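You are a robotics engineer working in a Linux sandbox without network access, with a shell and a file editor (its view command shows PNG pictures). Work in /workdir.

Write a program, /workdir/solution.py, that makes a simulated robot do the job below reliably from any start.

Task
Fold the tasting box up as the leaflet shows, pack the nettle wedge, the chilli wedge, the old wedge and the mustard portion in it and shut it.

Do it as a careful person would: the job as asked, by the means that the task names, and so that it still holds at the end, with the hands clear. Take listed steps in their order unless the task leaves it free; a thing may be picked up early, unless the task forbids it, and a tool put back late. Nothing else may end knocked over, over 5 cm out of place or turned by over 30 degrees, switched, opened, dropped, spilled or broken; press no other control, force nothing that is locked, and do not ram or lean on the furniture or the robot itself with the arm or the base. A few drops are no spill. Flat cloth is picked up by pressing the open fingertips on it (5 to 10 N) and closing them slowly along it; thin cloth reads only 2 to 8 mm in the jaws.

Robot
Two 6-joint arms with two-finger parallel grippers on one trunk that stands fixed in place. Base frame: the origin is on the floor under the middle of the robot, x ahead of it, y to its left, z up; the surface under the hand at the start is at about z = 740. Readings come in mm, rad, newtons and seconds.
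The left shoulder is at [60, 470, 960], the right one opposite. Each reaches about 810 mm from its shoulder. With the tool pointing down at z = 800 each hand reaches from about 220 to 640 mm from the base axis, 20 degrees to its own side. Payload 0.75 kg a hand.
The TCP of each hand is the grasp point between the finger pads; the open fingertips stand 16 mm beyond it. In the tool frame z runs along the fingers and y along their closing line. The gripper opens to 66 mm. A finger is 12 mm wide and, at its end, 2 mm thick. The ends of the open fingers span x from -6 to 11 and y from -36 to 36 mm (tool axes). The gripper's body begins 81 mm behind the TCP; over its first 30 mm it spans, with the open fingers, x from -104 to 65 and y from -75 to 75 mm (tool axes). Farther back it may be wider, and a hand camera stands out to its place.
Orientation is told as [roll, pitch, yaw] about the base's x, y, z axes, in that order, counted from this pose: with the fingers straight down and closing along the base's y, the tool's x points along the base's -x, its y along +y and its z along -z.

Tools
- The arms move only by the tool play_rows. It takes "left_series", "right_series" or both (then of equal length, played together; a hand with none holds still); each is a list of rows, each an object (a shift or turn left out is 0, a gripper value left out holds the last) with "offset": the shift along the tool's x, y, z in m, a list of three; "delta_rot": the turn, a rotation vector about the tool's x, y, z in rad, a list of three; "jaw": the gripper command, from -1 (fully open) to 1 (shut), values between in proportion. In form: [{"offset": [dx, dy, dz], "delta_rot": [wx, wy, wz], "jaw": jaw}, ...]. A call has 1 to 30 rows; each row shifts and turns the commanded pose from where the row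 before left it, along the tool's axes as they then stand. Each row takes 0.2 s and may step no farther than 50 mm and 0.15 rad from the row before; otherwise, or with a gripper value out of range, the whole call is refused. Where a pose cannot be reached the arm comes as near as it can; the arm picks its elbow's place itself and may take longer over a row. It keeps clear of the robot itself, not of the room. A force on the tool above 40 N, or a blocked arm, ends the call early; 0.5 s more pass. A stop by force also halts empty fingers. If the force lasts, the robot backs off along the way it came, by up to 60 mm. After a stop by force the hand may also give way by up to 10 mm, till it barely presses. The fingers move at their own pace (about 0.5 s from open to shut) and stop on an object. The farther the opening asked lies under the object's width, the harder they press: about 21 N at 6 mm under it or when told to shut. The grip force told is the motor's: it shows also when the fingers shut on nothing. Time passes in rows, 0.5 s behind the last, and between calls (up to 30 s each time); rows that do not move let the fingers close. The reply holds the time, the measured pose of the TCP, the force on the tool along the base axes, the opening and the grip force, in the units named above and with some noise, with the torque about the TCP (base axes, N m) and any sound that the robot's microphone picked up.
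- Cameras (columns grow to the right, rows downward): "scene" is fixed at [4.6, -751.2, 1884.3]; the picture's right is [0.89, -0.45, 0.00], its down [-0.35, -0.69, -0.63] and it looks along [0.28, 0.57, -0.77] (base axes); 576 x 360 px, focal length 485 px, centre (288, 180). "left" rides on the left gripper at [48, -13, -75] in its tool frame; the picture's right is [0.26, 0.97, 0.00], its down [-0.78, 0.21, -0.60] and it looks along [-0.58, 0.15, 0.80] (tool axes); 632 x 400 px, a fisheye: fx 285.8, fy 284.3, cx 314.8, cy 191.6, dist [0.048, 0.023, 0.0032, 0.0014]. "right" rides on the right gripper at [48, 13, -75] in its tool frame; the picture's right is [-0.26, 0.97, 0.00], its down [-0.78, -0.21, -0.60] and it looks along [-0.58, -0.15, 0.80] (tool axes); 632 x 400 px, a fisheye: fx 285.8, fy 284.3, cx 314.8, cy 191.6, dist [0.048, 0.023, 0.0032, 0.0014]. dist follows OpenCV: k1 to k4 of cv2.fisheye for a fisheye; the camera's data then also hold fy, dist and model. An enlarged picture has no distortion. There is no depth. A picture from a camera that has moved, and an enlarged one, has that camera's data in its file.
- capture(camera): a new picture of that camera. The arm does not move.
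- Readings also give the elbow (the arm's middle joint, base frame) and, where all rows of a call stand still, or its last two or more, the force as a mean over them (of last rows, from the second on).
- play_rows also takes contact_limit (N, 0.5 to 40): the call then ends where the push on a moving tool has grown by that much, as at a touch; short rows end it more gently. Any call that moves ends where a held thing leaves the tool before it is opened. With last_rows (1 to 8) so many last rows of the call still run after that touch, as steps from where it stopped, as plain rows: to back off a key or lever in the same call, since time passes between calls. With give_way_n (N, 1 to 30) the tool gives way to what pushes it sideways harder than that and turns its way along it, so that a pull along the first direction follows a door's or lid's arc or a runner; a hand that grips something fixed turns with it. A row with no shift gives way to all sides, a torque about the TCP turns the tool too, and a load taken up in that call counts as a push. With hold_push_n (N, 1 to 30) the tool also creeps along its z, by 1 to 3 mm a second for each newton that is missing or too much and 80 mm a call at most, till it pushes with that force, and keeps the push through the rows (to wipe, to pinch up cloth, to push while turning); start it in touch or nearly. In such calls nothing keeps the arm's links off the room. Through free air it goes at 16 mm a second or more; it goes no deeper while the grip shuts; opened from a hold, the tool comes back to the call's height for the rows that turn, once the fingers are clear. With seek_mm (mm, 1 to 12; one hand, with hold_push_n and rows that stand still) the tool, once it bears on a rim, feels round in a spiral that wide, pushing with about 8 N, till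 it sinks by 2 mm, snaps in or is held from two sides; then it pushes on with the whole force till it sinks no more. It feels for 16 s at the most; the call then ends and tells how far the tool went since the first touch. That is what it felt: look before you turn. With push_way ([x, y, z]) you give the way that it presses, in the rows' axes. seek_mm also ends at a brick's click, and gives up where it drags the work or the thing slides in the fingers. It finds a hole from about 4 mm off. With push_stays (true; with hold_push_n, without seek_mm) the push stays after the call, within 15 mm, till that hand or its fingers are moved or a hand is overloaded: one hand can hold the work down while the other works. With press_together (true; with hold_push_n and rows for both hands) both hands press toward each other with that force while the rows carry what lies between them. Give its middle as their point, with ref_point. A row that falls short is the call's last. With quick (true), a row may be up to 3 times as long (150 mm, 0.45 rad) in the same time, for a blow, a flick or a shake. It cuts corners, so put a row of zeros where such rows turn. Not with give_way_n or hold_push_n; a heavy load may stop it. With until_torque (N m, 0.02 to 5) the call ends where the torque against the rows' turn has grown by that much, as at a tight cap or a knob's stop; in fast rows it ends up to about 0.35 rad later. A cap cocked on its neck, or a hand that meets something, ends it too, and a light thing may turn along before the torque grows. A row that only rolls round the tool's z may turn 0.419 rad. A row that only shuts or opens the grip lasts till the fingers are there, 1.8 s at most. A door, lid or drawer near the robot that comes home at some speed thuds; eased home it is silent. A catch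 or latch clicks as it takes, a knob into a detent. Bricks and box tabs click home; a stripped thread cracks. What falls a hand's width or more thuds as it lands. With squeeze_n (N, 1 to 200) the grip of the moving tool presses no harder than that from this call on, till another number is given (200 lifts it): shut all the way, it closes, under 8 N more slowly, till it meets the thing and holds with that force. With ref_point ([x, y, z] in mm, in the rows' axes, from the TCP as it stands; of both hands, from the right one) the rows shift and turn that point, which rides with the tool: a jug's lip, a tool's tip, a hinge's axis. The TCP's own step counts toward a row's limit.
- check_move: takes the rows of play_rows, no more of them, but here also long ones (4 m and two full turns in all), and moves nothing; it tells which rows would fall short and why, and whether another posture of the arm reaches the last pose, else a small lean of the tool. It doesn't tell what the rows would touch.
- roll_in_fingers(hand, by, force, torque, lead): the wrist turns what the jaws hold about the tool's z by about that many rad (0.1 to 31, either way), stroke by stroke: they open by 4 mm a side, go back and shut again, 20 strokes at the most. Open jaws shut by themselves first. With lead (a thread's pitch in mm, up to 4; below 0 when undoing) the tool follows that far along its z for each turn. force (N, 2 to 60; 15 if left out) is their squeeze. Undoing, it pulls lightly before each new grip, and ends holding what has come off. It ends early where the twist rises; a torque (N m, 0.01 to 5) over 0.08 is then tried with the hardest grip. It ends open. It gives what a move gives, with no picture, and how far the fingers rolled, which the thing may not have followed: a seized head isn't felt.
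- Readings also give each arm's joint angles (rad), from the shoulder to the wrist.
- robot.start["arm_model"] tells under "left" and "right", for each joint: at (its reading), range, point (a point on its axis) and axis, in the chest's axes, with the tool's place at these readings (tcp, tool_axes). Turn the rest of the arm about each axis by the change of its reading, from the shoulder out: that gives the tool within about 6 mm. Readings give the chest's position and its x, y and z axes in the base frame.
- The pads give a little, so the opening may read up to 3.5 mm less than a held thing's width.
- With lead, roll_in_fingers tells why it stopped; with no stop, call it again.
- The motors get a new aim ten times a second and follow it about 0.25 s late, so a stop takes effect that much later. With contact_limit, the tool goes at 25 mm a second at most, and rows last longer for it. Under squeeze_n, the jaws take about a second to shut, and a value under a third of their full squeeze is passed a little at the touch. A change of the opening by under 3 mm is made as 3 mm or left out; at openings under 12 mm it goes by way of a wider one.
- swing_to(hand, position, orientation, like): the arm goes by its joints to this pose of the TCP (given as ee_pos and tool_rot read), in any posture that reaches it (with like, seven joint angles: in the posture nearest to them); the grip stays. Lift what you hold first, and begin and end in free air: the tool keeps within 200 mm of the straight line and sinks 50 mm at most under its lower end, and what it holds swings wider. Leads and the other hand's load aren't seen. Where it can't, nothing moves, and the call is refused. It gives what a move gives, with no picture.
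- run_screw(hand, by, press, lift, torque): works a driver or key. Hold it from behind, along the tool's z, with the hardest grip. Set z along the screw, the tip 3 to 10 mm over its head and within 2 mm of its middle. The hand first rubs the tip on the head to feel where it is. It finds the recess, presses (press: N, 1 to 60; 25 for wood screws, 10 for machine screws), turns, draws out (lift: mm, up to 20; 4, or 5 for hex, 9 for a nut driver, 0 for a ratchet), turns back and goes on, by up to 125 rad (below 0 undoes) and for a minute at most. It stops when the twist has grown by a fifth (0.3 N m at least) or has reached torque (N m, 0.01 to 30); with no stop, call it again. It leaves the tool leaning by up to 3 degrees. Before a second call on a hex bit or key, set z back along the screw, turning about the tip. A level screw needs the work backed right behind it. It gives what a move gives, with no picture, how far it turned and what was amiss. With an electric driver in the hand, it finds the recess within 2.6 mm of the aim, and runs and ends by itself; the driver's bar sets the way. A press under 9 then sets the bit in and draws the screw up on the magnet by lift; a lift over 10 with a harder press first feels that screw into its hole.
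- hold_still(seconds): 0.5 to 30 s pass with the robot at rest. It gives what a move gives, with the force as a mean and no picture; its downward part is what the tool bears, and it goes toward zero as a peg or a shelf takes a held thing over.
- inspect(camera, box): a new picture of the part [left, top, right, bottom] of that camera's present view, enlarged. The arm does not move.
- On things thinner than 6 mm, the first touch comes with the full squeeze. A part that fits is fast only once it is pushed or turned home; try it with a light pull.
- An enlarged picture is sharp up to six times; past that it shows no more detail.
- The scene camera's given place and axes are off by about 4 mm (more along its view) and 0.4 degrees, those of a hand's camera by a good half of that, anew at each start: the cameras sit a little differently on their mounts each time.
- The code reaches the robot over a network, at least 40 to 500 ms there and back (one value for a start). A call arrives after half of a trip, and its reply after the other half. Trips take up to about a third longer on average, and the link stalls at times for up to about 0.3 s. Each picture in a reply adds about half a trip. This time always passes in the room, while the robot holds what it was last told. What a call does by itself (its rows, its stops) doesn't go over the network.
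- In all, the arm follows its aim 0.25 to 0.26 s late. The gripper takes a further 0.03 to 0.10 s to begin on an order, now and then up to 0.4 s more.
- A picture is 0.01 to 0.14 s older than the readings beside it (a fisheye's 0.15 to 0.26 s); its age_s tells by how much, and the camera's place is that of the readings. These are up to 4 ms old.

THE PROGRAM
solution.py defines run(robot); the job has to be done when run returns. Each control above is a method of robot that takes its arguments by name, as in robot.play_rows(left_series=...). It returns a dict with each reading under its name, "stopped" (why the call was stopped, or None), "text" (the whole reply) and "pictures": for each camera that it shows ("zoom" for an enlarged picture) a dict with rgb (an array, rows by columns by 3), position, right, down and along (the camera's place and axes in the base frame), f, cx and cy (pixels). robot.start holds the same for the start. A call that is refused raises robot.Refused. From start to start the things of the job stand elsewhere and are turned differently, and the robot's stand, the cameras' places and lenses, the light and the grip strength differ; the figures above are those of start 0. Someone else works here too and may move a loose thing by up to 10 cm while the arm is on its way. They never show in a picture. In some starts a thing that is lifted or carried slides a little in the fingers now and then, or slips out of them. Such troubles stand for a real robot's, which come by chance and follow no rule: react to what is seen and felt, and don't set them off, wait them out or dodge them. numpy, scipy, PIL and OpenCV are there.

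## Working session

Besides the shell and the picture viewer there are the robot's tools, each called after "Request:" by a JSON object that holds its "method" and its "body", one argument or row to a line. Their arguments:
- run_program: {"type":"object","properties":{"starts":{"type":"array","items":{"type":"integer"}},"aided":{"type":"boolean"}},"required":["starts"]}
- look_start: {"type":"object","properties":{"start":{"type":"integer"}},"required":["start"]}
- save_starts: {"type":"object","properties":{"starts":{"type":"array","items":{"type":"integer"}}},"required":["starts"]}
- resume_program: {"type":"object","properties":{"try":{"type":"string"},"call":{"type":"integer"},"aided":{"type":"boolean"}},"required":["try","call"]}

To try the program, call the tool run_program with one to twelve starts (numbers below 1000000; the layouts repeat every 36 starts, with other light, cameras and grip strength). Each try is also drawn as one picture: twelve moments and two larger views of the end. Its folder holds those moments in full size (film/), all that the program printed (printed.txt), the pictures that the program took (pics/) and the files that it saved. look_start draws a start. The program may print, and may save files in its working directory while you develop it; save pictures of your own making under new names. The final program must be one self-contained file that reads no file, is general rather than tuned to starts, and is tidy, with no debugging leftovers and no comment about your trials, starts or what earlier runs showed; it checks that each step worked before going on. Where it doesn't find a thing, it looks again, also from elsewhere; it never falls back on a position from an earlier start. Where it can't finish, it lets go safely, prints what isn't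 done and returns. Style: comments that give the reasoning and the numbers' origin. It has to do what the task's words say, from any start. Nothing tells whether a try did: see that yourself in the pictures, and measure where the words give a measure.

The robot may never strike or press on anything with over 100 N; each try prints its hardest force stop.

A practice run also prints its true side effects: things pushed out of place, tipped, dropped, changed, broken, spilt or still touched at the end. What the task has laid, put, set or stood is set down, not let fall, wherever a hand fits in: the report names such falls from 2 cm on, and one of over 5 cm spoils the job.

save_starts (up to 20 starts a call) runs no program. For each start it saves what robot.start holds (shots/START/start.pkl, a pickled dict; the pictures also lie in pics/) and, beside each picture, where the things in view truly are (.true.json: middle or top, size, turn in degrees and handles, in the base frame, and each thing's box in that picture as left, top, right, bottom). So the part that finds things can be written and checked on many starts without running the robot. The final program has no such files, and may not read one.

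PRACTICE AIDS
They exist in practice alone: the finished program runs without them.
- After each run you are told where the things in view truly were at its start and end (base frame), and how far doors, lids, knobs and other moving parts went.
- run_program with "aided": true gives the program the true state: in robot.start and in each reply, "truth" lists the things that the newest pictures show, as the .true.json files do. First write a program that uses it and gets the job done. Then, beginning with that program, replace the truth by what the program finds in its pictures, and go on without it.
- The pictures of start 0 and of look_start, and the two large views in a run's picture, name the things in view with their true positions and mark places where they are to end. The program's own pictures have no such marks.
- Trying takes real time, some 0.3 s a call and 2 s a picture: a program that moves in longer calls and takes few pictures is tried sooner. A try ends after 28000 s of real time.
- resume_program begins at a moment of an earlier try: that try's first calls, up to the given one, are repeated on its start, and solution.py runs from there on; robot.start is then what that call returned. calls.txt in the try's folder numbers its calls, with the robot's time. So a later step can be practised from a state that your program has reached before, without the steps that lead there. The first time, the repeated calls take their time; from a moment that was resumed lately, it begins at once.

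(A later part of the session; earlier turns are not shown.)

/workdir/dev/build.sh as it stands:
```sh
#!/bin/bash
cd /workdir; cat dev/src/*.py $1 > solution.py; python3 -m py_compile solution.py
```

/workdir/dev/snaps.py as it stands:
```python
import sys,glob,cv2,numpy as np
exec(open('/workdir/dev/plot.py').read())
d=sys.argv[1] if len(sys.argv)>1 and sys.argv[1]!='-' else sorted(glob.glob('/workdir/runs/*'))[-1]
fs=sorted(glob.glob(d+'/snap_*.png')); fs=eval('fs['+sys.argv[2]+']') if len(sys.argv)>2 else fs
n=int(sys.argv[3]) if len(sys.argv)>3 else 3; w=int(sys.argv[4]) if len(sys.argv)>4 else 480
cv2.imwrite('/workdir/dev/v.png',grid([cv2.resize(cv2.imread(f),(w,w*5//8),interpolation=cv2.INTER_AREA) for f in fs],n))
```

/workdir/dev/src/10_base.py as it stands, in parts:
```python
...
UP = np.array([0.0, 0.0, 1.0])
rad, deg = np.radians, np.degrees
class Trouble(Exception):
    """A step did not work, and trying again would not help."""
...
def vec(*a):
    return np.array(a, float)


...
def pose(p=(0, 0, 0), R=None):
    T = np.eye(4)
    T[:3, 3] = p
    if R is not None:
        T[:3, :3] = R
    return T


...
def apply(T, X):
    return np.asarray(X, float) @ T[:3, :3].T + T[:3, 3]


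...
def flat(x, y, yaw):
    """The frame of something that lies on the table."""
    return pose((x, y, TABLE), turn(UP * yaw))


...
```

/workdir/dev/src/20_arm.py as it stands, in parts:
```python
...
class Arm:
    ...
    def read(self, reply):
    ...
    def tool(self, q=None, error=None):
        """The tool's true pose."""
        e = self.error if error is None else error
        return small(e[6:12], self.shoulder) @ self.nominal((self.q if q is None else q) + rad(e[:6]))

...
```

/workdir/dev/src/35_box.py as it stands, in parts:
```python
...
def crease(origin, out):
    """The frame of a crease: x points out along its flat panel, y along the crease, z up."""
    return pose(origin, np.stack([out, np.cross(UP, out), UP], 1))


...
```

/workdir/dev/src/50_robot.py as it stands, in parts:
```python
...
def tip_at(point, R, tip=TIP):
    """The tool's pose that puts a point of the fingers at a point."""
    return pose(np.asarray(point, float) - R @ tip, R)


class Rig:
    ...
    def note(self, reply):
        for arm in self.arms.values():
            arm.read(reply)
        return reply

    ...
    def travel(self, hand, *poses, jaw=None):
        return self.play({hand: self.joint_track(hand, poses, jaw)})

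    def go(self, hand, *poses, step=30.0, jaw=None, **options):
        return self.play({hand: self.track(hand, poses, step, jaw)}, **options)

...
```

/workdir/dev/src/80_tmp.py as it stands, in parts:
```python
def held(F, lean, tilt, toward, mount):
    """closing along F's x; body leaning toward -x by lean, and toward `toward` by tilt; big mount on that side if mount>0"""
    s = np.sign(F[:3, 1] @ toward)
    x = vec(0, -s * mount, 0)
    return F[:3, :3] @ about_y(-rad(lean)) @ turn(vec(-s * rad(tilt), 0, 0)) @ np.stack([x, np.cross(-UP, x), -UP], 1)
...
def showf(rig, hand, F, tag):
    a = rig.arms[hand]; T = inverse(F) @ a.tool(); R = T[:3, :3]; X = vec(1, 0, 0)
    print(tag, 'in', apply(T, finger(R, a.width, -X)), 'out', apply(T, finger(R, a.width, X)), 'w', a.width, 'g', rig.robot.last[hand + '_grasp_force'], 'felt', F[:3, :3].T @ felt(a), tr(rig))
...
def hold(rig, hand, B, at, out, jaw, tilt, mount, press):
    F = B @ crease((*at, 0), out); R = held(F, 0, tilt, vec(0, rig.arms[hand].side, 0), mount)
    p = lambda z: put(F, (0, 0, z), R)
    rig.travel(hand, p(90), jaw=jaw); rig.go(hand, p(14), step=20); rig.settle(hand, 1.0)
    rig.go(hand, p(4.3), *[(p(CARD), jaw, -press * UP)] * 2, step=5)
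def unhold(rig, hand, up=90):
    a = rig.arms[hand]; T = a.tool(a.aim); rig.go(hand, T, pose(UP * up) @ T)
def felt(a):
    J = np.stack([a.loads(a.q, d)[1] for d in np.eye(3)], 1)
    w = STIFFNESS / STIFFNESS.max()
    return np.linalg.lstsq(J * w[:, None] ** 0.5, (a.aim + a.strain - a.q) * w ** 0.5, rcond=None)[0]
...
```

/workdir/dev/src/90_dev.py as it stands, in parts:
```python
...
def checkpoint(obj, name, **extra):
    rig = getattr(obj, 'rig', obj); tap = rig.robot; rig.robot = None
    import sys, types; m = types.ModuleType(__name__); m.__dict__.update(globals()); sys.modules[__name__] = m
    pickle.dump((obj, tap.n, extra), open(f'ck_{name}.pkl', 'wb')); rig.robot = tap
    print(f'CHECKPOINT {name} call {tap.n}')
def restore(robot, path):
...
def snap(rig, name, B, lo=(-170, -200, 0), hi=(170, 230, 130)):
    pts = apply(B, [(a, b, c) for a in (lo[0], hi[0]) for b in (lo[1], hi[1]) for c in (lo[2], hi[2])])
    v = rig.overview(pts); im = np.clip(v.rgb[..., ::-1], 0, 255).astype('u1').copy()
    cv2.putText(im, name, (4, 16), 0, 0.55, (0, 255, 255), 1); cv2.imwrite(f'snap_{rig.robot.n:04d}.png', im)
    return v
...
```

```bash
cd /workdir/dev; cat src/40_blank.py; cat plot.py; ls ../runs | tail -5; ls ../runs/039_start33 ../runs/039_start33/film; ls ../start0/pics ../shots/33 ../shots/33/pics
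```

```text
# ---------------------------------------------------------------------------------------------
# The flat blank: finding it, and calibrating the arms and cameras on it
# ---------------------------------------------------------------------------------------------

# Half of the outline (u, v), measured in pictures and scaled by the floor's 183 x 193 mm.
HALF_OUTLINE = [
    (34, 209.4), (35, 212.4), (66, 212.4), (67, 209.4), (86.5, 209.4), (89, 156.4), (89, 149.6),
    (91.5, 149.6), (91.5, 96.5), (94, 96.5), (94, 154), (133, 154), (143.2, 134), (143.2, 93.2),
    (145, 93.2), (145, -93.2), (143.2, -93.2), (143.2, -133), (133, -153), (94, -153),
    (94, -96.5), (91.5, -96.5), (91.5, -149.5), (87, -149.5), (87, -154.3), (100, -158),
    (112, -170), (122, -184), (132.4, -203), (132.4, -307.6), (87, -326), (87, -332.7),
    (82.5, -332.7), (70.5, -377.3)]
OUTLINE = np.vstack([HALF_OUTLINE, (np.array(HALF_OUTLINE) * [-1, 1])[::-1]])


def outline_points(step=4.0):
    """Points along the blank's outline and the outward normals there, without the narrow cuts."""
    points, normals = [], []
    for a, b in zip(OUTLINE, np.roll(OUTLINE, -1, 0)):
        length, along = np.linalg.norm(b - a), unit(b - a)
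        if length < 9 or (a[0] == b[0] and 90 < abs(a[0]) < 95):
            continue
        for s in np.arange(3, length - 2.9, step):
            points.append([*(a + along * s), 0])
            normals.append([-along[1], along[0], 0])
    return np.array(points), np.array(normals)


RIM, RIM_OUT = outline_points()


def find_edges(view, X, along, out, reach):
    """Look for the border from card to table across each of the edge points X.

    Gives the pixels found, the normals searched along, and which searches found a border.
    """
    px = view.project(X)
    tangent = view.project(X + along) - px
    normal = unit(np.stack([-tangent[:, 1], tangent[:, 0]], 1))
    normal *= np.sign((normal * (view.project(X + out) - px)).sum(1))[:, None]
    steps = np.arange(-reach - 3, reach + 3.01, 0.5)
    red = view.sample(view.red, px[:, None] + normal[:, None] * steps[None, :, None])
    drop = np.nan_to_num(red[:, 5:-7] - red[:, 7:-5])
    score = drop * ((red[:, :-12] > 0.025) & (red[:, 12:] < -0.045))
    rows, best = np.arange(len(px)), score.argmax(1)
    found = (score[rows, best] > 0.01) & (best > 0) & (best < score.shape[1] - 1)
    best = np.clip(best, 1, score.shape[1] - 2)
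    a, b, c = (drop[rows, best + k] for k in (-1, 0, 1))
    shift = steps[best + 6] + 0.5 * np.clip(0.5 * (a - c) / (a - 2 * b + c - 1e-9), -1, 1)
    return px + normal * shift[:, None], normal, found


def match_outline(view, blank, reach):
    """Outline points (box frame) that the view shows, with their pixels and normals."""
    X = RIM.copy()
    # Seen from outside, the card's lower edge borders on the table; from inside, its upper edge.
    X[:, 2] = np.where(((apply(inverse(blank), view.T[:3, 3]) - X) * RIM_OUT).sum(1) > 0, 0, CARD)
    out = RIM_OUT @ blank[:3, :3].T
    px, normal, found = find_edges(view, apply(blank, X), np.cross(UP, out), out, reach)
    return X[found], px[found], normal[found]


def robust_fit(residuals, x, prior, spread, scale, rounds=4):
    """Gauss-Newton with Cauchy weights of the given scale, and a prior on every parameter."""
    x = np.array(x, float)
    for _ in range(rounds):
        r = residuals(x)
        J = np.stack([(residuals(x + d) - r) / 1e-3 for d in np.eye(len(x)) * 1e-3], 1)
        w = 1 / (1 + (r / scale) ** 2) / scale ** 2
        H = J.T @ (J * w[:, None]) + np.diag(1 / spread ** 2)
        x -= np.linalg.solve(H, J.T @ (w * r) + (x - prior) / spread ** 2)
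    return x, np.linalg.inv(H)


def table_map(view, image, height=0.0, cell=4.0):
    """An image laid onto the table's plane: the cells' x and y, and the values."""
    x, y = np.meshgrid(np.arange(100, 900, cell), np.arange(-760, 760, cell), indexing="ij")
    X = np.stack([x, y, np.full_like(x, TABLE + height)], -1)
    return x, y, view.sample(image, view.project(X))


def search_blank(views):
    """Rough place (x, y, yaw) of the flat blank: card inside its outline and table around it."""
    evidence = 0
    for view in views:
        x, y, red = table_map(view, view.red)
        light = table_map(view, view.light)[2]
        evidence = evidence + ((red > 0.03) & (light > 150)) * 1.0 - (red < -0.045)
    best = (-np.inf, None)
    for yaw in rad(np.arange(-60, 61, 2)):
        corners = (OUTLINE @ about_z(yaw)[:2, :2].T / 4 + 110)[:, ::-1]
        shape = cv2.fillPoly(np.zeros((221, 221), np.uint8), [np.round(corners).astype(np.int32)], 1)
        kernel = 2.0 * shape - cv2.dilate(shape, np.ones((13, 13), np.uint8))
        score = cv2.filter2D(evidence.astype(np.float32), -1, kernel.astype(np.float32),
                             borderType=cv2.BORDER_CONSTANT) / shape.sum() / len(views)
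        at = np.unravel_index(score.argmax(), score.shape)
        if score[at] > best[0]:
            best = (score[at], vec(x[at], y[at], yaw))
    return best


def fit_blank(views, place, reaches=(24, 12, 6, 3, 3)):
    """Refine the blank's place in calibrated views. Also gives how many outline points fit."""
    start = place * [1, 1, 100]
    x = start
    for reach in reaches:
        seen = [(v, *match_outline(v, flat(x[0], x[1], x[2] / 100), reach)) for v in views]

        def residuals(x):
            blank = flat(x[0], x[1], x[2] / 100)
            return np.concatenate([((v.project(apply(blank, X)) - px) * n).sum(1)
                                   for v, X, px, n in seen])

        x, _ = robust_fit(residuals, x, start, vec(30, 30, 10), max(0.5, reach / 6))
    return x / [1, 1, 100], int((np.abs(residuals(x)) < 1).sum())


def lock_on(view, blank):
    """Match the outline in a view whose camera may be 20 mm and 6 degrees off its given pose."""
    given, centre = view.T, apply(view.T, (0, 0, 90))     # the errors turn about the fingertips
    x = np.zeros(6)
    for reach in (45, 30, 16, 8, 4, 3):
        view.T = small(x, centre) @ given
        X, px, normal = match_outline(view, blank, reach)
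        if len(X) < 30:
            view.T = given
            return None

        def residuals(x):
            return ((view.project(apply(blank, X), small(x, centre) @ given) - px) * normal).sum(1)

        x, _ = robust_fit(residuals, x, np.zeros(6), vec(4, 4, 4, 1.5, 1.5, 1.5), max(0.5, reach / 6))
    view.T = given
    return (X, px, normal) if np.median(np.abs(residuals(x))) < 0.5 else None


# Spreads of the errors, from the task sheet: joint offsets (degrees), then the arm's foot, the
# hand camera and the scene camera (mm and degrees).
ARM_SPREAD = vec(1, 1, 1, 3, 3, 3, 6, 6, 6, 0.5, 0.5, 0.5, 2.5, 2.5, 5, 0.3, 0.3, 0.3)
SCENE_SPREAD = vec(4, 4, 8, 0.4, 0.4, 0.4)


def adjust(arms, shots, scene, place):
    """Fit all errors and the blank's place to matched outlines.

    `shots` are (hand or None for the scene camera, joints, view, matches). Gives the median
    misfit of each shot in pixels, the scene camera's pose and the blank's place.
    """
    def unpack(x):
        errors = {"left": x[:18], "right": x[18:36]}
        cameras = [arms[h].camera(q, errors[h]) if h else scene @ small(x[36:42])
                   for h, q, _, _ in shots]
        return errors, cameras, flat(x[42], x[43], rad(x[44]))

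    def misfits(x):
        _, cameras, blank = unpack(x)
        return [((view.project(apply(blank, X), T) - px) * n).sum(1)
                for T, (_, _, view, (X, px, n)) in zip(cameras, shots)]

    prior = np.r_[np.zeros(42), place[:2], deg(place[2])]
    # Neighbouring outline points share their errors, so the priors get the weight of ten.
    spread = np.r_[ARM_SPREAD, ARM_SPREAD, SCENE_SPREAD, 50, 50, 10] / 3
    x = prior.copy()
    for scale in (20, 5, 1.5, 0.6, 0.5):
        x, _ = robust_fit(lambda x: np.concatenate(misfits(x)), x, prior, spread, scale, rounds=2)
    for hand, error in unpack(x)[0].items():
        arms[hand].error = error
    return ([np.median(np.abs(r)) for r in misfits(x)], scene @ small(x[36:42]),
            vec(x[42], x[43], rad(x[44])))
import numpy as np,cv2
def scat(sets,title='',W=290,H=220,line=False):
    im=np.full((H,W,3),255,np.uint8); xs=np.concatenate([np.asarray(s[0],float) for s in sets]); ys=np.concatenate([np.asarray(s[1],float) for s in sets])
    x0,x1,y0,y1=xs.min(),xs.max()+1e-9,ys.min(),ys.max()+1e-9
    f=lambda x,y:(int(35+(x-x0)/(x1-x0)*(W-45)),int(H-20-(y-y0)/(y1-y0)*(H-40)))
    if x0<0<x1: cv2.line(im,f(0,y0),f(0,y1),(200,200,200))
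    if y0<0<y1: cv2.line(im,f(x0,0),f(x1,0),(200,200,200))
    for s,c in zip(sets,[(255,0,0),(0,0,255),(0,160,0),(0,0,0),(200,0,200),(0,170,220)]*9):
        pts=[f(x,y) for x,y in zip(*s)]
        for q in pts: cv2.circle(im,q,2,c,-1)
        if line: cv2.polylines(im,[np.array(pts)],False,c)
    for t,q in [('%.3g'%y1,(0,24)),('%.3g'%y0,(0,H-20)),('%.3g'%x0,(30,H-4)),('%.3g'%x1,(W-45,H-4)),(title,(60,12))]: cv2.putText(im,t,q,0,0.4,(0,0,0),1)
    cv2.rectangle(im,(0,0),(W-1,H-1),(150,150,150)); return im
def grid(ims,n):
    ims=list(ims)+[np.zeros_like(ims[0])]*(-len(ims)%n); return np.vstack([np.hstack(ims[i:i+n]) for i in range(0,len(ims),n)])
035_start33
036_start33
037_start33
038_start33
039_start33
../runs/039_start33:
calls.txt
ck_up.pkl
film
film.png
pics
printed.txt
snap_0189.png
solution.py

../runs/039_start33/film:
00_213s.png
01_226s.png
02_226s.png
03_238s.png
04_251s.png
05_251s.png
06_265s.png
07_265s.png
08_280s.png
09_296s.png
10_296s.png
11_298s.png
../shots/33:
pics
start.pkl

../shots/33/pics:
000_left.json
000_left.png
000_left.true.json
000_right.json
000_right.png
000_right.true.json
000_scene.json
000_scene.png
000_scene.true.json

../start0/pics:
000_left.json
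000_left.png
000_right.json
000_right.png
000_scene.json
000_scene.png
```

View /workdir/start0/pics/000_scene.png

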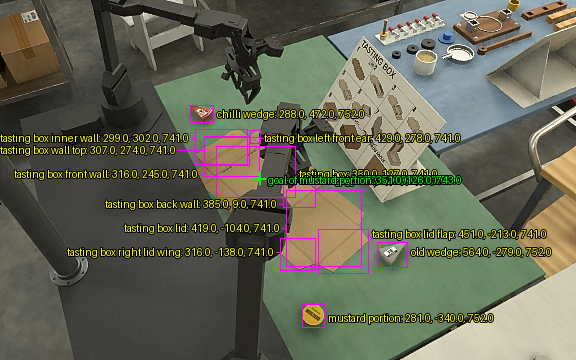

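View /workdir/runs/039_start33/snap_0189.png

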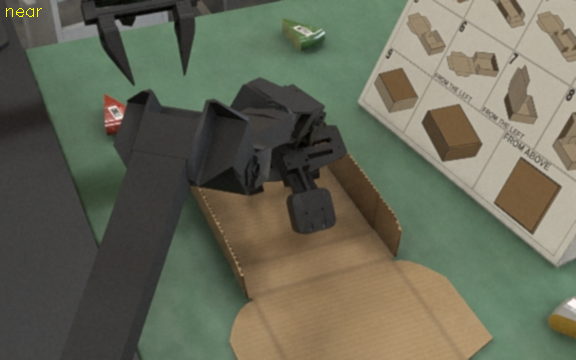

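```bash
cd /workdir; cat runs/039_start33/printed.txt | tail -40; cat shots/33/pics/000_scene.true.json | head -c 5000; ls runs/00*/ | head -40
```

```text
behind in [-6.9 -0.  10.5] out [58.7 -0.1  3.6] w 66.0 g 0.0 felt [-0.1  0.2  0.3] box [419.0, 50.0, 741.0] -1 t0 nS=22 fS=18
60 in [-40.9   0.6  42.2] out [24.8  1.3 35.8] w 66.0 g 0.4 felt [-3.2  1.8  1. ] box [419.0, 50.0, 741.0] -1 t0 nS=22 fS=62
top in [-94.4   0.7  37.9] out [-28.7   0.8  31.7] w 66.0 g 0.6 felt [-3.7  0.3 -3.5] box [419.0, 50.0, 741.0] -1 t0 nS=22 fS=134
   !! call 171 {'r.fbase-far side': 7}
more 135 5.2 in [-94.8   0.6  37.4] out [-29.1   0.7  31.3] w 66.0 g 0.5 felt [-4.5  0.4 -4.1] box [419.0, 50.0, 741.0] -1 t0 nS=22 fS=135
more 136 6.1 in [-95.4   0.9  37.2] out [-29.7   0.8  31.1] w 66.0 g 0.1 felt [-4.4 -0.3 -5.2] box [419.0, 50.0, 741.0] -1 t0 nS=22 fS=136 fFE=-2 fBE=-2
more 137 6.9 in [-95.9   0.9  36.7] out [-30.2   0.8  30.6] w 66.0 g 0.3 felt [-4.7 -0.3 -5.5] box [419.0, 50.0, 741.0] -1 t0 nS=22 fS=137 fFE=-4 fBE=-4
more 138 7.4 in [-96.5   0.9  36.3] out [-30.8   0.6  30.2] w 66.0 g 0.6 felt [-4.8 -0.3 -5.8] box [419.0, 50.0, 741.0] -1 t0 nS=22 fS=137 fFE=-5 fBE=-5
   !! call 176 {'r.fbase-far side': 7, 'r.cam-l.finger': 3}
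free in [-36.6   0.3  96.5] out [29.   0.2 89.3] w 66.0 g 0.0 felt [ 1.1 -0.9 -0.3] box [418.0, 50.0, 741.0] -1 t0 nS=22 fS=83 fFE=-1 fBE=-1
behind in [-7.8  0.4 15.5] out [57.3  0.8  4.3] w 66.0 g 0.1 felt [ 0.7 -1.2  0.9] box [418.0, 50.0, 741.0] -1 t0 nS=22 fS=83 fFE=-1 fBE=-1
60 in [-35.8   1.4  38.3] out [29.3 -0.  27.3] w 66.0 g 0.3 felt [-1.4 -2.8  6.8] box [418.0, 50.0, 741.0] -1 t0 nS=54 fS=83 fFE=-1 fBE=-1
top in [-91.2   0.4  39.9] out [-26.1  -0.6  28.8] w 66.0 g 1.0 felt [-8.3  5.6 -7.3] box [418.0, 50.0, 741.0] -1 t0 nS=136 fS=83 nFE=-2 fFE=-1 nBE=-2 fBE=-1
   !! call 184 {'r.fbase-near side': 9}
more 136 5.1 in [-91.9   0.2  39.3] out [-26.8  -0.8  28.2] w 66.0 g 0.4 felt [-7.7  4.3 -6.6] box [418.0, 50.0, 741.0] -1 t0 nS=137 fS=83 nFE=-4 fFE=-1 nBE=-4 fBE=-1
more 137 5.8 in [-92.5   0.1  38.6] out [-27.5  -0.6  27.5] w 66.0 g 0.8 felt [-6.6  2.3 -5. ] box [418.0, 50.0, 741.0] -1 t0 nS=138 fS=83 nFE=-6 fFE=-1 nBE=-6 fBE=-1
   !! call 187 {'r.fbase-near side': 8}
free in [-36.9  -1.3 101.4] out [28.1 -1.3 89.9] w 66.0 g 0.0 felt [0.6 0.6 0. ] box [419.0, 50.0, 741.0] -1 t0 nS=83 fS=83 nFE=-1 fFE=-1 nBE=-1 fBE=-1
CHECKPOINT up call 189
{"time_s": 0.0, "things": [{"name": "tasting box", "centre": [382.0, 36.0, 741.0], "size": [183.0, 193.0, 3.0], "yaw": 179.0, "tilt": 0, "foot_top_z": [740.0, 743.0], "box": [208, 155, 308, 222]}, {"name": "nettle wedge", "centre": [610.0, 443.0, 752.0], "size": [83.0, 53.0, 24.0], "yaw": -72.0, "tilt": 0, "foot_top_z": [740.0, 764.0], "box": [271, 81, 294, 98]}, {"name": "tasting box inside", "top": [381.0, 34.0, 743.0], "size": [156.0, 156.0], "yaw": 179.0}, {"name": "chilli wedge", "centre": [277.0, 322.0, 752.0], "size": [83.0, 53.0, 24.0], "yaw": -84.0, "tilt": 0, "foot_top_z": [740.0, 764.0], "box": [178, 121, 197, 143]},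 {"name": "old wedge", "centre": [648.0, -295.0, 752.0], "size": [83.0, 53.0, 24.0], "yaw": 108.0, "tilt": 0, "foot_top_z": [740.0, 764.0], "box": [412, 226, 453, 259]}, {"name": "mustard portion", "centre": [619.0, -426.0, 752.0], "size": [53.0, 53.0, 24.0], "yaw": 146.0, "tilt": 0, "foot_top_z": [740.0, 763.0], "box": [452, 280, 482, 309]}, {"name": "tasting box wall top", "centre": [385.0, 189.0, 741.0], "moves": "turns", "axis": [1.0, -0.02, 0.0], "pivot": [385.0, 185.0, 741.0], "now": -0.0, "shut_open": [90.0, 0.0], "box": [204, 143, 269, 159]}, {"name": "tasting box inner wall", "centre": [386.0, 218.0, 741.0], "handles": [[386.0, 237.0, 741.0]], "moves": "turns", "axis": [1.0, -0.02, 0.0], "pivot": [385.0, 192.0, 741.0], "now": -0.0, "shut_open": [90.0, 0.0], "box": [200, 134, 268, 158]}, {"name": "tasting box front wall", "centre": [385.0, 159.0, 741.0], "moves": "turns", "axis": [1.0, -0.02, 0.0], "pivot": [384.0, 132.0, 741.0], "now": -0.0, "shut_open": [90.0, 0.0], "box": [202, 144, 278, 171]}, {"name": "tasting box right front ear", "centre": [267.0, 161.0, 741.0], "handles": [[271.0, 184.0, 741.0]], "moves": "turns", "axis": [1.0, -0.02, 0.0], "pivot": [265.0, 132.0, 741.0], "now": -0.0, "shut_open": [90.0, 0.0], "box": [185, 159, 207, 176]}, {"name": "tasting box left front ear", "centre": [503.0, 156.0, 741.0], "handles": [[493.0, 178.0, 741.0]], "moves": "turns", "axis": [1.0, -0.02, 0.0], "pivot": [503.0, 126.0, 741.0], "now": -0.0, "shut_open": [90.0, 0.0], "box": [271, 140, 296, 155]}, {"name": "tasting box right side", "centre": [263.0, 39.0, 741.0], "moves": "turns", "axis": [0.02, 1.0, 0.0], "pivot": [290.0, 38.0, 741.0], "now": 0.0, "shut_open": [90.0, 0.0], "box": [187, 172, 230, 227]}, {"name": "tasting box left side", "centre": [500.0, 33.0, 741.0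], "moves": "turns", "axis": [-0.02, -1.0, 0.0], "pivot": [473.0, 34.0, 741.0], "now": 0.0, "shut_open": [90.0, 0.0], "box": [279, 151, 328, 200]}, {"name": "tasting box right back ear", "centre": [261.0, -84.0, 741.0], "handles": [[264.0, -106.0, 741.0]], "moves": "turns", "axis": [-1.0, 0.02, 0.0], "pivot": [261.0, -54.0, 741.0], "now": 0.0, "shut_open": [90.0, 0.0], "box": [208, 221, 237, 245]}, {"name": "tasting box back wall", "centre": [378.0, -87.0, 741.0], "moves": "turns", "axis": [-1.0, 0.02, 0.0], "pivot": [379.0, -61.0, 741.0], "now": -0.0, "shut_open": [90.0, 0.0], "box": [231, 201, 318, 238]}, {"name": "tasting box right lid wing", "centre": [268.0, -206.0, 741.0], "handles": [[251.0, -218.0, 741.0]], "moves": "turns", "axis": [0.02, 1.0, 0.0], "pivot": [289.0, -203.0, 741.0], "now": 0.0, "shut_open": [90.0, 0.0], "box": [227, 239, 269, 302]}]}runs/003_start7/:
calls.txt
film
film.png
pics
printed.txt
solution.py

runs/004_start7/:
calls.txt
film
film.png
pics
printed.txt
solution.py

runs/005_start10/:
cal.pkl
calls.txt
film
film.png
pics
printed.txt
solution.py

runs/005_start7/:
cal.pkl
calls.txt
film
film.png
pics
printed.txt
solution.py

runs/006_start7/:
calls.txt
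film
film.png
grip.pkl
pics
```

```bash
cd /workdir/dev; cat >> src/80_tmp.py <<'EOF'
def ear(rig, hand, B, s, width=15, dwell=1.0, z=25, tilt=25):
    t = rig.arms[hand].side; F = B @ crease((92.5 * s, 93.2 * t, 0), U * s); R = held(F, 0, tilt, vec(0, t, 0), 1)
    def at(x, v, w=66, z=z):      # inner pad's middle, x outward of the side, v beyond the side's end
        return tip_at(apply(F, (x + w / 2, v * t * s, z)), R)
    def arc(a):
        c, n = np.cos(rad(a)), np.sin(rad(a)); r = 36 + 8 * min(a / 120, 1)
        return at(-r * n + 8 * max(c, 0), r * c + 8 * n * (a < 100))
    rig.travel(hand, at(26, 36, z=90), jaw=66)
    rig.go(hand, at(26, 36), step=20)
    rig.go(hand, *[arc(a) for a in (0, 20, 40, 60, 80, 100, 115)], at(-33, -30), step=8); showf(rig, hand, F, 'round')
    rig.go(hand, *[(at(-33, -30), w, 0 * UP) for w in (50, 35, 25, width, width, width)]); showf(rig, hand, F, 'pinch')
    if dwell: rig.note(rig.robot.hold_still(seconds=dwell))
    rig.go(hand, *[(at(-33, -30), 66, 0 * UP)] * 3, arc(100), arc(75), pose(UP * 65) @ arc(75), step=20); showf(rig, hand, F, 'free')
EOF
cat > exp/e16.py <<'EOF'
def run(robot):
    rig, ex = restore(robot, '/workdir/runs/039_start33/ck_up.pkl'); B = flat(420, 52.5, rad(-1))
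    unhold(rig, 'right')
    hold(rig, 'right', B, (0, -45), U, 60, 25, 1, 20)
    for s in (-1, 1): ear(rig, 'left', B, s)
    snap(rig, 'front ears', B)
    unhold(rig, 'right')
    rig.travel('right', pose((0, -120, 0)) @ rig.arms['right'].tool(rig.arms['right'].aim))
    hold(rig, 'left', B, (0, 45), U, 60, 25, 1, 20)
    for s in (-1, 1): ear(rig, 'right', B, s)
    snap(rig, 'back ears', B)
    checkpoint(rig, 'ears', B=B)
EOF
./build.sh dev/exp/e16.py
```

```text
(no output)
```

Request:
{"method": "resume_program", "body": {
  "try": "039_start33",
  "call": 189,
  "aided": true
}}

```text
start 33: the program crashed; ended at 318 s after 7 calls; force stops 1, the hardest at 40 N; side effects: wj box right front ear is still touched; picture: runs/040_start33/film.png
truly, at the start (base frame, mm): tasting box middle [382.0, 36.0, 741.0], turned 179.0 degrees; nettle wedge middle [610.0, 443.0, 752.0], turned -72.0 degrees; tasting box inside top [381.0, 34.0, 743.0], turned 179.0 degrees; chilli wedge middle [277.0, 322.0, 752.0], turned -84.0 degrees; old wedge middle [648.0, -295.0, 752.0], turned 108.0 degrees; mustard portion middle [619.0, -426.0, 752.0], turned 146.0 degrees; tasting box wall top middle [385.0, 189.0, 741.0], turned to -0.0 degrees (shut 90.0, open 0.0); tasting box inner wall middle [386.0, 218.0, 741.0], turned to -0.0 degrees (shut 90.0, open 0.0); tasting box front wall middle [385.0, 159.0, 741.0], turned to -0.0 degrees (shut 90.0, open 0.0); tasting box right front ear middle [267.0, 161.0, 741.0], turned to -0.0 degrees (shut 90.0, open 0.0); tasting box left front ear middle [503.0, 156.0, 741.0], turned to -0.0 degrees (shut 90.0, open 0.0); tasting box right side middle [263.0, 39.0, 741.0], turned to 0.0 degrees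 (shut 90.0, open 0.0); tasting box left side middle [500.0, 33.0, 741.0], turned to 0.0 degrees (shut 90.0, open 0.0); tasting box right back ear middle [261.0, -84.0, 741.0], turned to 0.0 degrees (shut 90.0, open 0.0); tasting box back wall middle [378.0, -87.0, 741.0], turned to -0.0 degrees (shut 90.0, open 0.0); tasting box right lid wing middle [268.0, -206.0, 741.0], turned to 0.0 degrees (shut 90.0, open 0.0)
truly, at the end (base frame, mm): tasting box middle [448.0, 25.0, 744.0], turned 176.0 degrees; nettle wedge middle [610.0, 443.0, 752.0], turned -72.0 degrees; tasting box inside top [448.0, 23.0, 745.0], turned 176.0 degrees; chilli wedge middle [277.0, 322.0, 752.0], turned -84.0 degrees; old wedge middle [648.0, -295.0, 752.0], turned 108.0 degrees; mustard portion middle [619.0, -426.0, 752.0], turned 146.0 degrees; tasting box right front ear middle [385.0, 151.0, 767.0], turned to 15.3 degrees (shut 90.0, open 0.0); tasting box back wall middle [440.0, -98.0, 742.0], turned to 1.4 degrees (shut 90.0, open 0.0); tasting box right side middle [369.0, 30.0, 768.0], turned to 117.1 degrees (shut 90.0, open 0.0); tasting box left side middle [543.0, 18.0, 770.0], turned to 83.0 degrees (shut 90.0, open 0.0); tasting box right back ear middle [360.0, -92.0, 765.0], turned to -1.4 degrees (shut 90.0, open 0.0); tasting box front wall middle [457.0, 148.0, 744.0], turned to -6.5 degrees (shut 90.0, open 0.0); tasting box wall top middle [459.0, 177.0, 741.0], turned to 5.0 degrees (shut 90.0, open 0.0); tasting box left back ear middle [535.0, -105.0, 767.0], turned to -0.6 degrees (shut 90.0, open 0.0); tasting box inner wall middle [461.0, 207.0, 741.0], turned to 0.1 degrees (shut 90.0, open 0.0); tasting box lid middle [431.0, -216.0, 742.0], turned to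 -0.0 degrees (shut 90.0, open 0.0)
truly, parts that move: tasting box wall top turns from 90 (shut) to 0 (open) degrees: -0 at the start, -0 to 5.1 on the way, 5 at the end; tasting box inner wall turns from 90 (shut) to 0 (open) degrees: -0 at the start, -0 to 0.1 on the way, 0.1 at the end; tasting box front wall turns from 90 (shut) to 0 (open) degrees: -0 at the start, -6.6 to 0.1 on the way, -6.5 at the end; tasting box right front ear turns from 90 (shut) to 0 (open) degrees: -0 at the start, -10 to 15.3 on the way, 15.3 at the end; tasting box left front ear turns from 90 (shut) to 0 (open) degrees: -0 at the start, -10.9 to -0 on the way, -0.6 at the end; tasting box right side turns from 90 (shut) to 0 (open) degrees: 0 at the start, 0 to 139.5 on the way, 117.1 at the end; tasting box left side turns from 90 (shut) to 0 (open) degrees: 0 at the start, 0 to 139.9 on the way, 83 at the end; tasting box right back ear turns from 90 (shut) to 0 (open) degrees: 0 at the start, -9.9 to 0 on the way, -1.4 at the end
   call 196 play_rows [] stopped in row 17 (left hand): the force on the tool passed its limit at 40 N (the readings are from after the stop); the commanded pose is now the measured one
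Traceback (most recent call last):
  File "solution.py", line 892, in run
    for s in (-1, 1): ear(rig, 'left', B, s)
                      ~~~^^^^^^^^^^^^^^^^^^^
  File "solution.py", line 783, in ear
    rig.go(hand, *[arc(a) for a in (0, 20, 40, 60, 80, 100, 115)], at(-33, -30), step=8); showf(rig, hand, F, 'round')
    ~~~~~~^^^^^^^^^^^^^^^^^^^^^^^^^^^^^^^^^^^^^^^^^^^^^^^^^^^^^^^^^^^^^^^^^^^^^^^^^^^^^^
  File "solution.py", line 592, in go
    return self.play({hand: self.track(hand, poses, step, jaw)}, **options)
           ~~~~~~~~~^^^^^^^^^^^^^^^^^^^^^^^^^^^^^^^^^^^^^^^^^^^^^^^^^^^^^^^
  File "solution.py", line 886, in _checked
    return _play(self, tracks, **options)
  File "solution.py", line 549, in play
    raise Trouble("a move was stopped: " + str(reply["stopped"] or short))
<run_path>.Trouble: a move was stopped: stopped in row 17 (left hand): the force on the tool passed its limit at 40 N (the readings are from after the stop); the commanded pose is now the measured one
```

```bash
cd /workdir; cat runs/040_start33/printed.txt | head -20; ls runs/040_start33/film; cat runs/040_start33/calls.txt | tail -9 | cut -c1-200
```

```text
   call 196 play_rows [] stopped in row 17 (left hand): the force on the tool passed its limit at 40 N (the readings are from after the stop); the commanded pose is now the measured one
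Traceback (most recent call last):
  File "solution.py", line 892, in run
    for s in (-1, 1): ear(rig, 'left', B, s)
                      ~~~^^^^^^^^^^^^^^^^^^^
  File "solution.py", line 783, in ear
    rig.go(hand, *[arc(a) for a in (0, 20, 40, 60, 80, 100, 115)], at(-33, -30), step=8); showf(rig, hand, F, 'round')
    ~~~~~~^^^^^^^^^^^^^^^^^^^^^^^^^^^^^^^^^^^^^^^^^^^^^^^^^^^^^^^^^^^^^^^^^^^^^^^^^^^^^^
  File "solution.py", line 592, in go
    return self.play({hand: self.track(hand, poses, step, jaw)}, **options)
           ~~~~~~~~~^^^^^^^^^^^^^^^^^^^^^^^^^^^^^^^^^^^^^^^^^^^^^^^^^^^^^^^
  File "solution.py", line 886, in _checked
    return _play(self, tracks, **options)
  File "solution.py", line 549, in play
    raise Trouble("a move was stopped: " + str(reply["stopped"] or short))
<run_path>.Trouble: a move was stopped: stopped in row 17 (left hand): the force on the tool passed its limit at 40 N (the readings are from after the stop); the commanded pose is now the measured one
00_213s.png
01_226s.png
02_226s.png
03_238s.png
04_251s.png
05_265s.png
06_265s.png
07_280s.png
08_296s.png
09_312s.png
10_312s.png
11_318s.png
188 297.4 s play_rows
189 297.6 s inspect
190 300.1 s play_rows
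191 301.4 s play_rows
192 302.9 s play_rows
193 305.2 s play_rows
194 312.1 s play_rows
195 313.6 s play_rows
196 317.8 s play_rows
```

View /workdir/runs/040_start33/film.png

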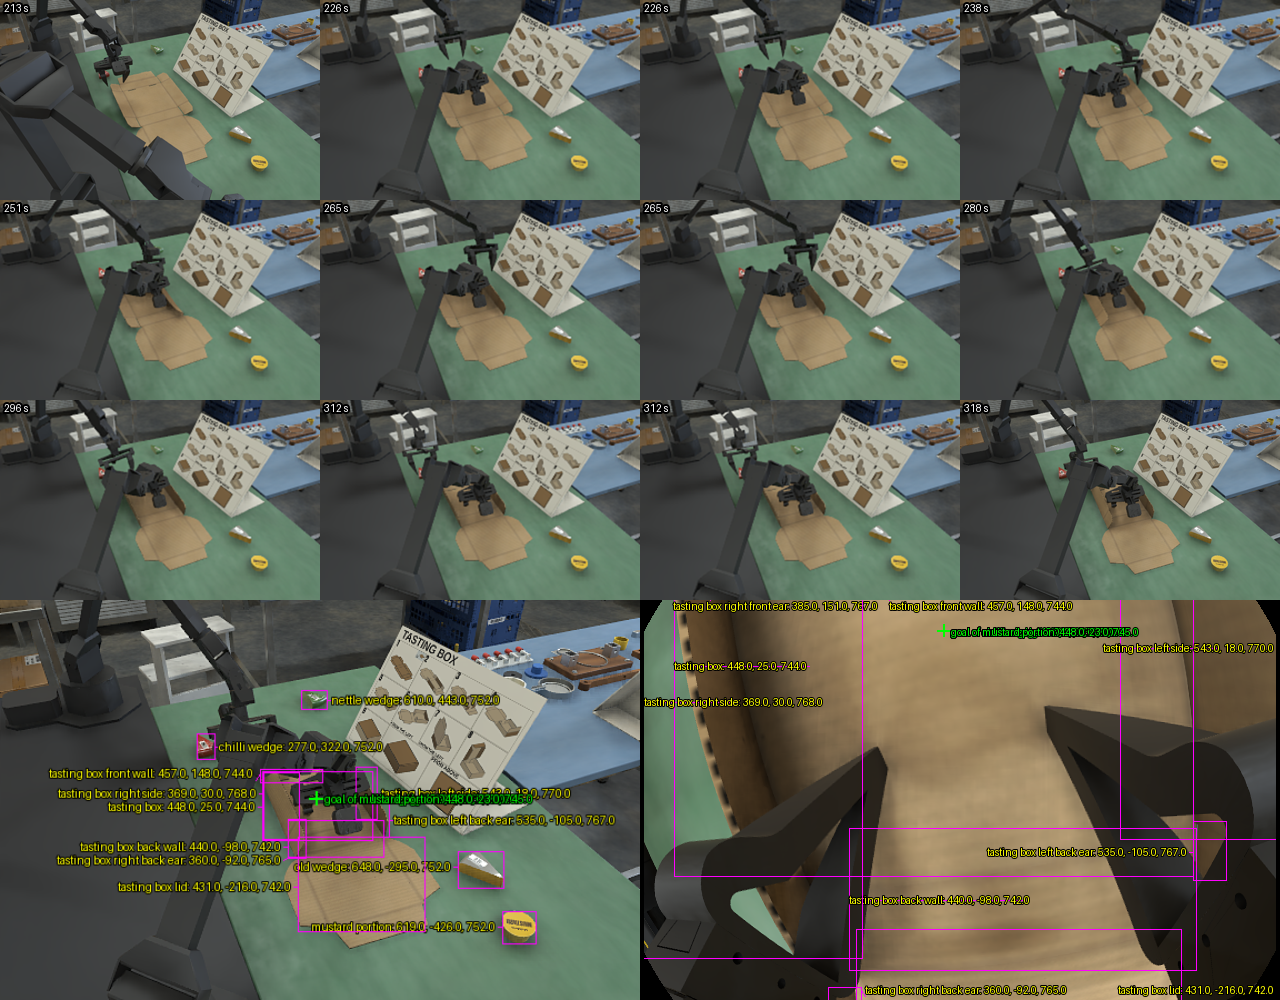

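```bash
cd /workdir/dev; cat >> src/90_dev.py <<'EOF'
def shot(rig, hand, name=''):
    im = rig.robot.capture(camera=hand)['pictures'][hand]['rgb'][..., ::-1].copy()
    cv2.putText(im, name, (4, 16), 0, 0.55, (0, 255, 255), 1); cv2.imwrite(f'snap_{rig.robot.n:04d}.png', im)
EOF
cat > exp/e17.py <<'EOF'
def run(robot):
    rig, ex = restore(robot, '/workdir/runs/039_start33/ck_up.pkl'); B = flat(420, 52.5, rad(-1))
    unhold(rig, 'right')
    hold(rig, 'right', B, (0, -45), U, 60, 25, 1, 20)
    checkpoint(rig, 'hold', B=B)
    hand, s, z, tilt = 'left', -1, 25, 25
    t = rig.arms[hand].side; F = B @ crease((92.5 * s, 93.2 * t, 0), U * s); R = held(F, 0, tilt, vec(0, t, 0), 1)
    def at(x, v, w=66, z=z): return tip_at(apply(F, (x + w / 2, v * t * s, z)), R)
    def arc(a):
        c, n = np.cos(rad(a)), np.sin(rad(a)); r = 36 + 8 * min(a / 120, 1)
        return at(-r * n + 8 * max(c, 0), r * c + 8 * n * (a < 100))
    rig.travel(hand, at(26, 36, z=90), jaw=66)
    rig.go(hand, at(26, 36), step=20); showf(rig, hand, F, 'down'); shot(rig, hand, 'down')
    for a in (0, 10, 20, 30, 40, 50):
        rig.go(hand, arc(a), step=8); showf(rig, hand, F, f'a{a}'); shot(rig, hand, f'a{a}')
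        if np.linalg.norm(felt(rig.arms[hand])) > 12: break
EOF
./build.sh dev/exp/e17.py
```

```text
(no output)
```

Request:
{"method": "resume_program", "body": {
  "try": "039_start33",
  "call": 189,
  "aided": true
}}

```text
start 33: the program ran to its end; ended at 324 s after 22 calls; force stops 0; side effects: wj box is still touched; wj box right front ear is still touched; picture: runs/041_start33/film.png
truly, at the start (base frame, mm): tasting box middle [382.0, 36.0, 741.0], turned 179.0 degrees; nettle wedge middle [610.0, 443.0, 752.0], turned -72.0 degrees; tasting box inside top [381.0, 34.0, 743.0], turned 179.0 degrees; chilli wedge middle [277.0, 322.0, 752.0], turned -84.0 degrees; old wedge middle [648.0, -295.0, 752.0], turned 108.0 degrees; mustard portion middle [619.0, -426.0, 752.0], turned 146.0 degrees; tasting box wall top middle [385.0, 189.0, 741.0], turned to -0.0 degrees (shut 90.0, open 0.0); tasting box inner wall middle [386.0, 218.0, 741.0], turned to -0.0 degrees (shut 90.0, open 0.0); tasting box front wall middle [385.0, 159.0, 741.0], turned to -0.0 degrees (shut 90.0, open 0.0); tasting box right front ear middle [267.0, 161.0, 741.0], turned to -0.0 degrees (shut 90.0, open 0.0); tasting box left front ear middle [503.0, 156.0, 741.0], turned to -0.0 degrees (shut 90.0, open 0.0); tasting box right side middle [263.0, 39.0, 741.0], turned to 0.0 degrees (shut 90.0, open 0.0); tasting box left side middle [500.0, 33.0, 741.0], turned to 0.0 degrees (shut 90.0, open 0.0); tasting box right back ear middle [261.0, -84.0, 741.0], turned to 0.0 degrees (shut 90.0, open 0.0); tasting box back wall middle [378.0, -87.0, 741.0], turned to -0.0 degrees (shut 90.0, open 0.0); tasting box right lid wing middle [268.0,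 -206.0, 741.0], turned to 0.0 degrees (shut 90.0, open 0.0)
truly, at the end (base frame, mm): tasting box middle [423.0, 48.0, 743.0], turned 179.0 degrees; nettle wedge middle [610.0, 443.0, 752.0], turned -72.0 degrees; tasting box inside top [423.0, 46.0, 745.0], turned 179.0 degrees; chilli wedge middle [277.0, 322.0, 752.0], turned -84.0 degrees; old wedge middle [648.0, -295.0, 752.0], turned 108.0 degrees; mustard portion middle [619.0, -426.0, 752.0], turned 146.0 degrees; tasting box right front ear middle [351.0, 171.0, 767.0], turned to 15.1 degrees (shut 90.0, open 0.0); tasting box back wall middle [420.0, -76.0, 741.0], turned to 1.0 degrees (shut 90.0, open 0.0); tasting box right side middle [341.0, 49.0, 768.0], turned to 111.4 degrees (shut 90.0, open 0.0); tasting box left side middle [517.0, 45.0, 770.0], turned to 83.0 degrees (shut 90.0, open 0.0); tasting box right back ear middle [338.0, -73.0, 766.0], turned to -0.6 degrees (shut 90.0, open 0.0); tasting box front wall middle [426.0, 171.0, 743.0], turned to -4.6 degrees (shut 90.0, open 0.0); tasting box wall top middle [427.0, 201.0, 741.0], turned to 3.7 degrees (shut 90.0, open 0.0); tasting box left back ear middle [515.0, -78.0, 767.0], turned to -0.6 degrees (shut 90.0, open 0.0); tasting box inner wall middle [427.0, 230.0, 742.0], turned to 0.0 degrees (shut 90.0, open 0.0); tasting box lid middle [417.0, -194.0, 741.0], turned to -0.0 degrees (shut 90.0, open 0.0)
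truly, parts that move: tasting box wall top turns from 90 (shut) to 0 (open) degrees: -0 at the start, -0 to 3.7 on the way, 3.7 at the end; tasting box inner wall turns from 90 (shut) to 0 (open) degrees: -0 at the start, -0 to -0 on the way, 0 at the end; tasting box front wall turns from 90 (shut) to 0 (open) degrees: -0 at the start, -4.6 to -0 on the way, -4.6 at the end; tasting box right front ear turns from 90 (shut) to 0 (open) degrees: -0 at the start, -0.6 to 15.1 on the way, 15.1 at the end; tasting box left front ear turns from 90 (shut) to 0 (open) degrees: -0 at the start, -0.6 to -0 on the way, -0.6 at the end; tasting box right side turns from 90 (shut) to 0 (open) degrees: 0 at the start, 0 to 111.4 on the way, 111.4 at the end; tasting box left side turns from 90 (shut) to 0 (open) degrees: 0 at the start, 0 to 83 on the way, 83 at the end; tasting box right back ear turns from 90 (shut) to 0 (open) degrees: 0 at the start, -0.6 to 0 on the way, -0.6 at the end
CHECKPOINT hold call 196
down in [ 26.1 -41.9  22. ] out [ 92.1 -42.2  21.6] w 66.0 g 0.1 felt [ 0.2 -0.4  1.1] box [419.0, 50.0, 741.0] -1 t0 nS=83 fS=83 nFE=-1 fFE=-1? nBE=-1 fBE=-1
a0 in [  9.3 -42.   21.7] out [ 75.1 -42.2  21.6] w 65.8 g 0.0 felt [-0.5  0.1  0.5] box [419.0, 50.0, 741.0] -1 t0 nS=89 fS=83 nFE=9 fFE=-1? nBE=-1 fBE=-1
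a10 in [  3.7 -43.9  21.8] out [ 69.5 -43.7  21.9] w 65.8 g 0.1 felt [-1.6  1.4 -1.5] box [419.0, 50.0, 741.0] -1 t0 nS=94 fS=83 nFE=11 fFE=-1? nBE=-1 fBE=-1
a20 in [ -2.2 -44.4  21.8] out [ 63.3 -44.6  21.9] w 65.5 g 0.0 felt [-2.6  2.6 -2.9] box [419.0, 50.0, 741.0] -1 t0 nS=97 fS=83 nFE=15 fFE=-1? nBE=-1 fBE=-1
a30 in [ -7.6 -44.1  21.5] out [ 57.7 -44.4  21.8] w 65.3 g 0.1 felt [-4.   4.2 -4.7] box [419.0, 50.0, 742.0] -1 t0 nS=103 fS=83 nFE=15 fFE=-1? nBE=-1 fBE=-1 FW=-2 WT=2
a40 in [-13.1 -43.5  20.7] out [ 51.8 -43.6  21.3] w 64.9 g 0.1 felt [-5.   6.2 -5.7] box [419.0, 50.0, 743.0] -1 t1 nS=110 fS=83 nFE=15 fFE=-1? nBE=-1 fBE=-1 FW=-4 WT=3 BW=1
a50 in [-19.4 -41.8  20.3] out [ 45.4 -42.   21.1] w 64.9 g 0.1 felt [-5.8  8.2 -7.1] box [423.0, 48.0, 743.0] -1 t1 nS=111 fS=83 nFE=15 fFE=-1? nBE=-1 fBE=-1 FW=-5 WT=4 BW=1
```

```bash
cd /workdir; python3 dev/snaps.py - 0:6 3 520
```

```text
(no output)
```

View /workdir/dev/v.png

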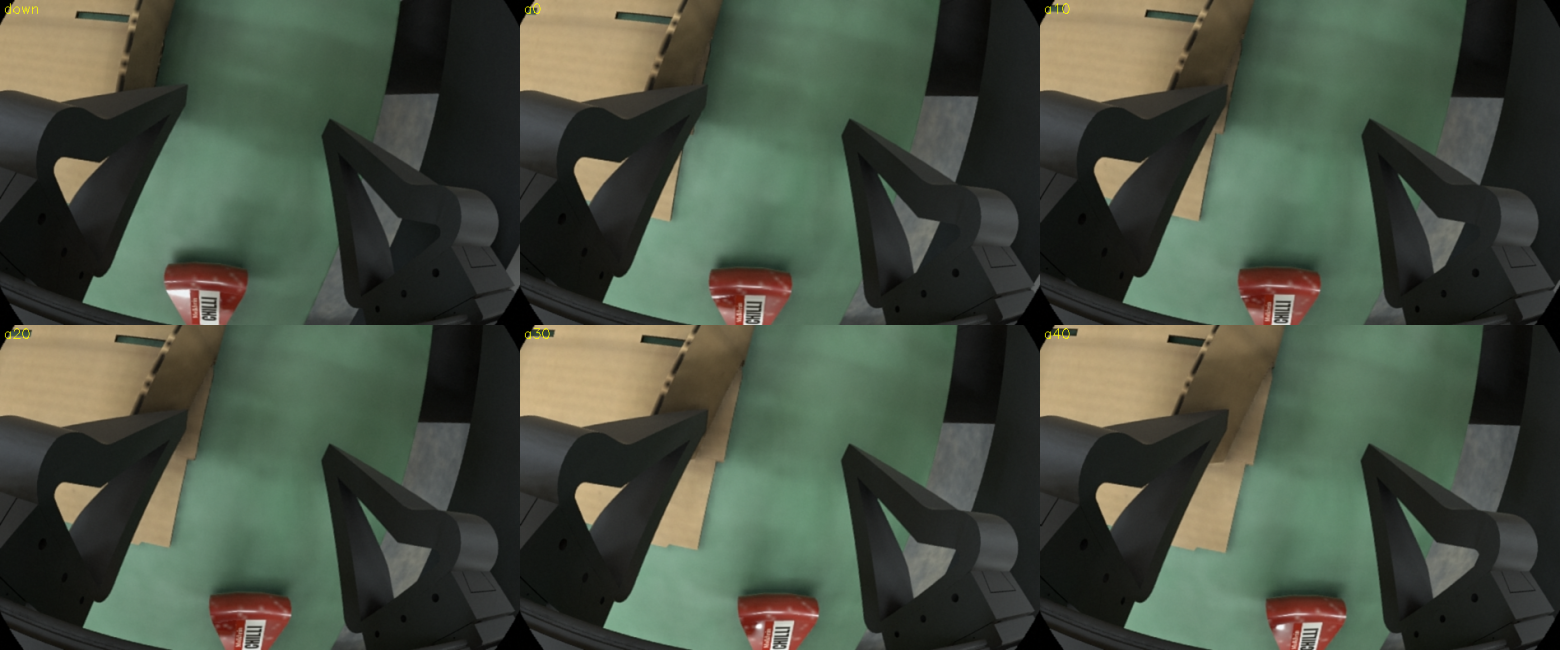

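```bash
cd /workdir/dev; python3 - <<'EOF'
s=open('src/80_tmp.py').read(); s=s[:s.index('def ear(')]
s+='''def ear(rig, hand, B, s, top=160, dwell=1.0, fine=False):
    t = rig.arms[hand].side; F = B @ crease((92.5 * s, 93.2 * t, 0), U * s)
    def arc(a, off=0, up=0):
        c, n = np.cos(rad(a)), np.sin(rad(a)); r = 47; d = 7 * abs(n) + 1.6 * abs(c) + 1.4 + off
        R = held(F, -22 * c, 15 + 8 * n, vec(0, t, 0), 1)
        return tip_at(apply(F, (-r * n + d * c, (r * c + d * n) * t * s, 12 + a / 20 + up)), R)
    rig.travel(hand, arc(0, 18, 70), jaw=0)
    rig.go(hand, arc(0, 12), step=20)
    if fine:
        for a in (0, 15, 30, 45, 60, 80, 100, 120, 140, top):
            rig.go(hand, arc(a), step=8); showf(rig, hand, F, f'a{a}')
            if np.linalg.norm(felt(rig.arms[hand])) > 12: raise Trouble('jam')
    else:
        rig.go(hand, *[arc(a) for a in np.linspace(0, top, 12)], step=8); showf(rig, hand, F, 'round')
    if dwell: rig.note(rig.robot.hold_still(seconds=dwell))
    rig.go(hand, *[arc(a) for a in (140, 120, 100, 80)], arc(65), arc(65, 0, 65), step=20); showf(rig, hand, F, 'free')
'''
open('src/80_tmp.py','w').write(s)
EOF
cat > exp/e16.py <<'EOF'
def run(robot):
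    rig, ex = restore(robot, '/workdir/runs/041_start33/ck_hold.pkl'); B = flat(420, 52.5, rad(-1))
    for s in (-1, 1): ear(rig, 'left', B, s, fine=s < 0)
    snap(rig, 'front ears', B)
    unhold(rig, 'right')
    rig.travel('right', pose((0, -120, 0)) @ rig.arms['right'].tool(rig.arms['right'].aim))
    hold(rig, 'left', B, (0, 45), U, 60, 25, 1, 20)
    for s in (-1, 1): ear(rig, 'right', B, s)
    snap(rig, 'back ears', B)
    checkpoint(rig, 'ears', B=B)
EOF
./build.sh dev/exp/e16.py
```

```text
(no output)
```

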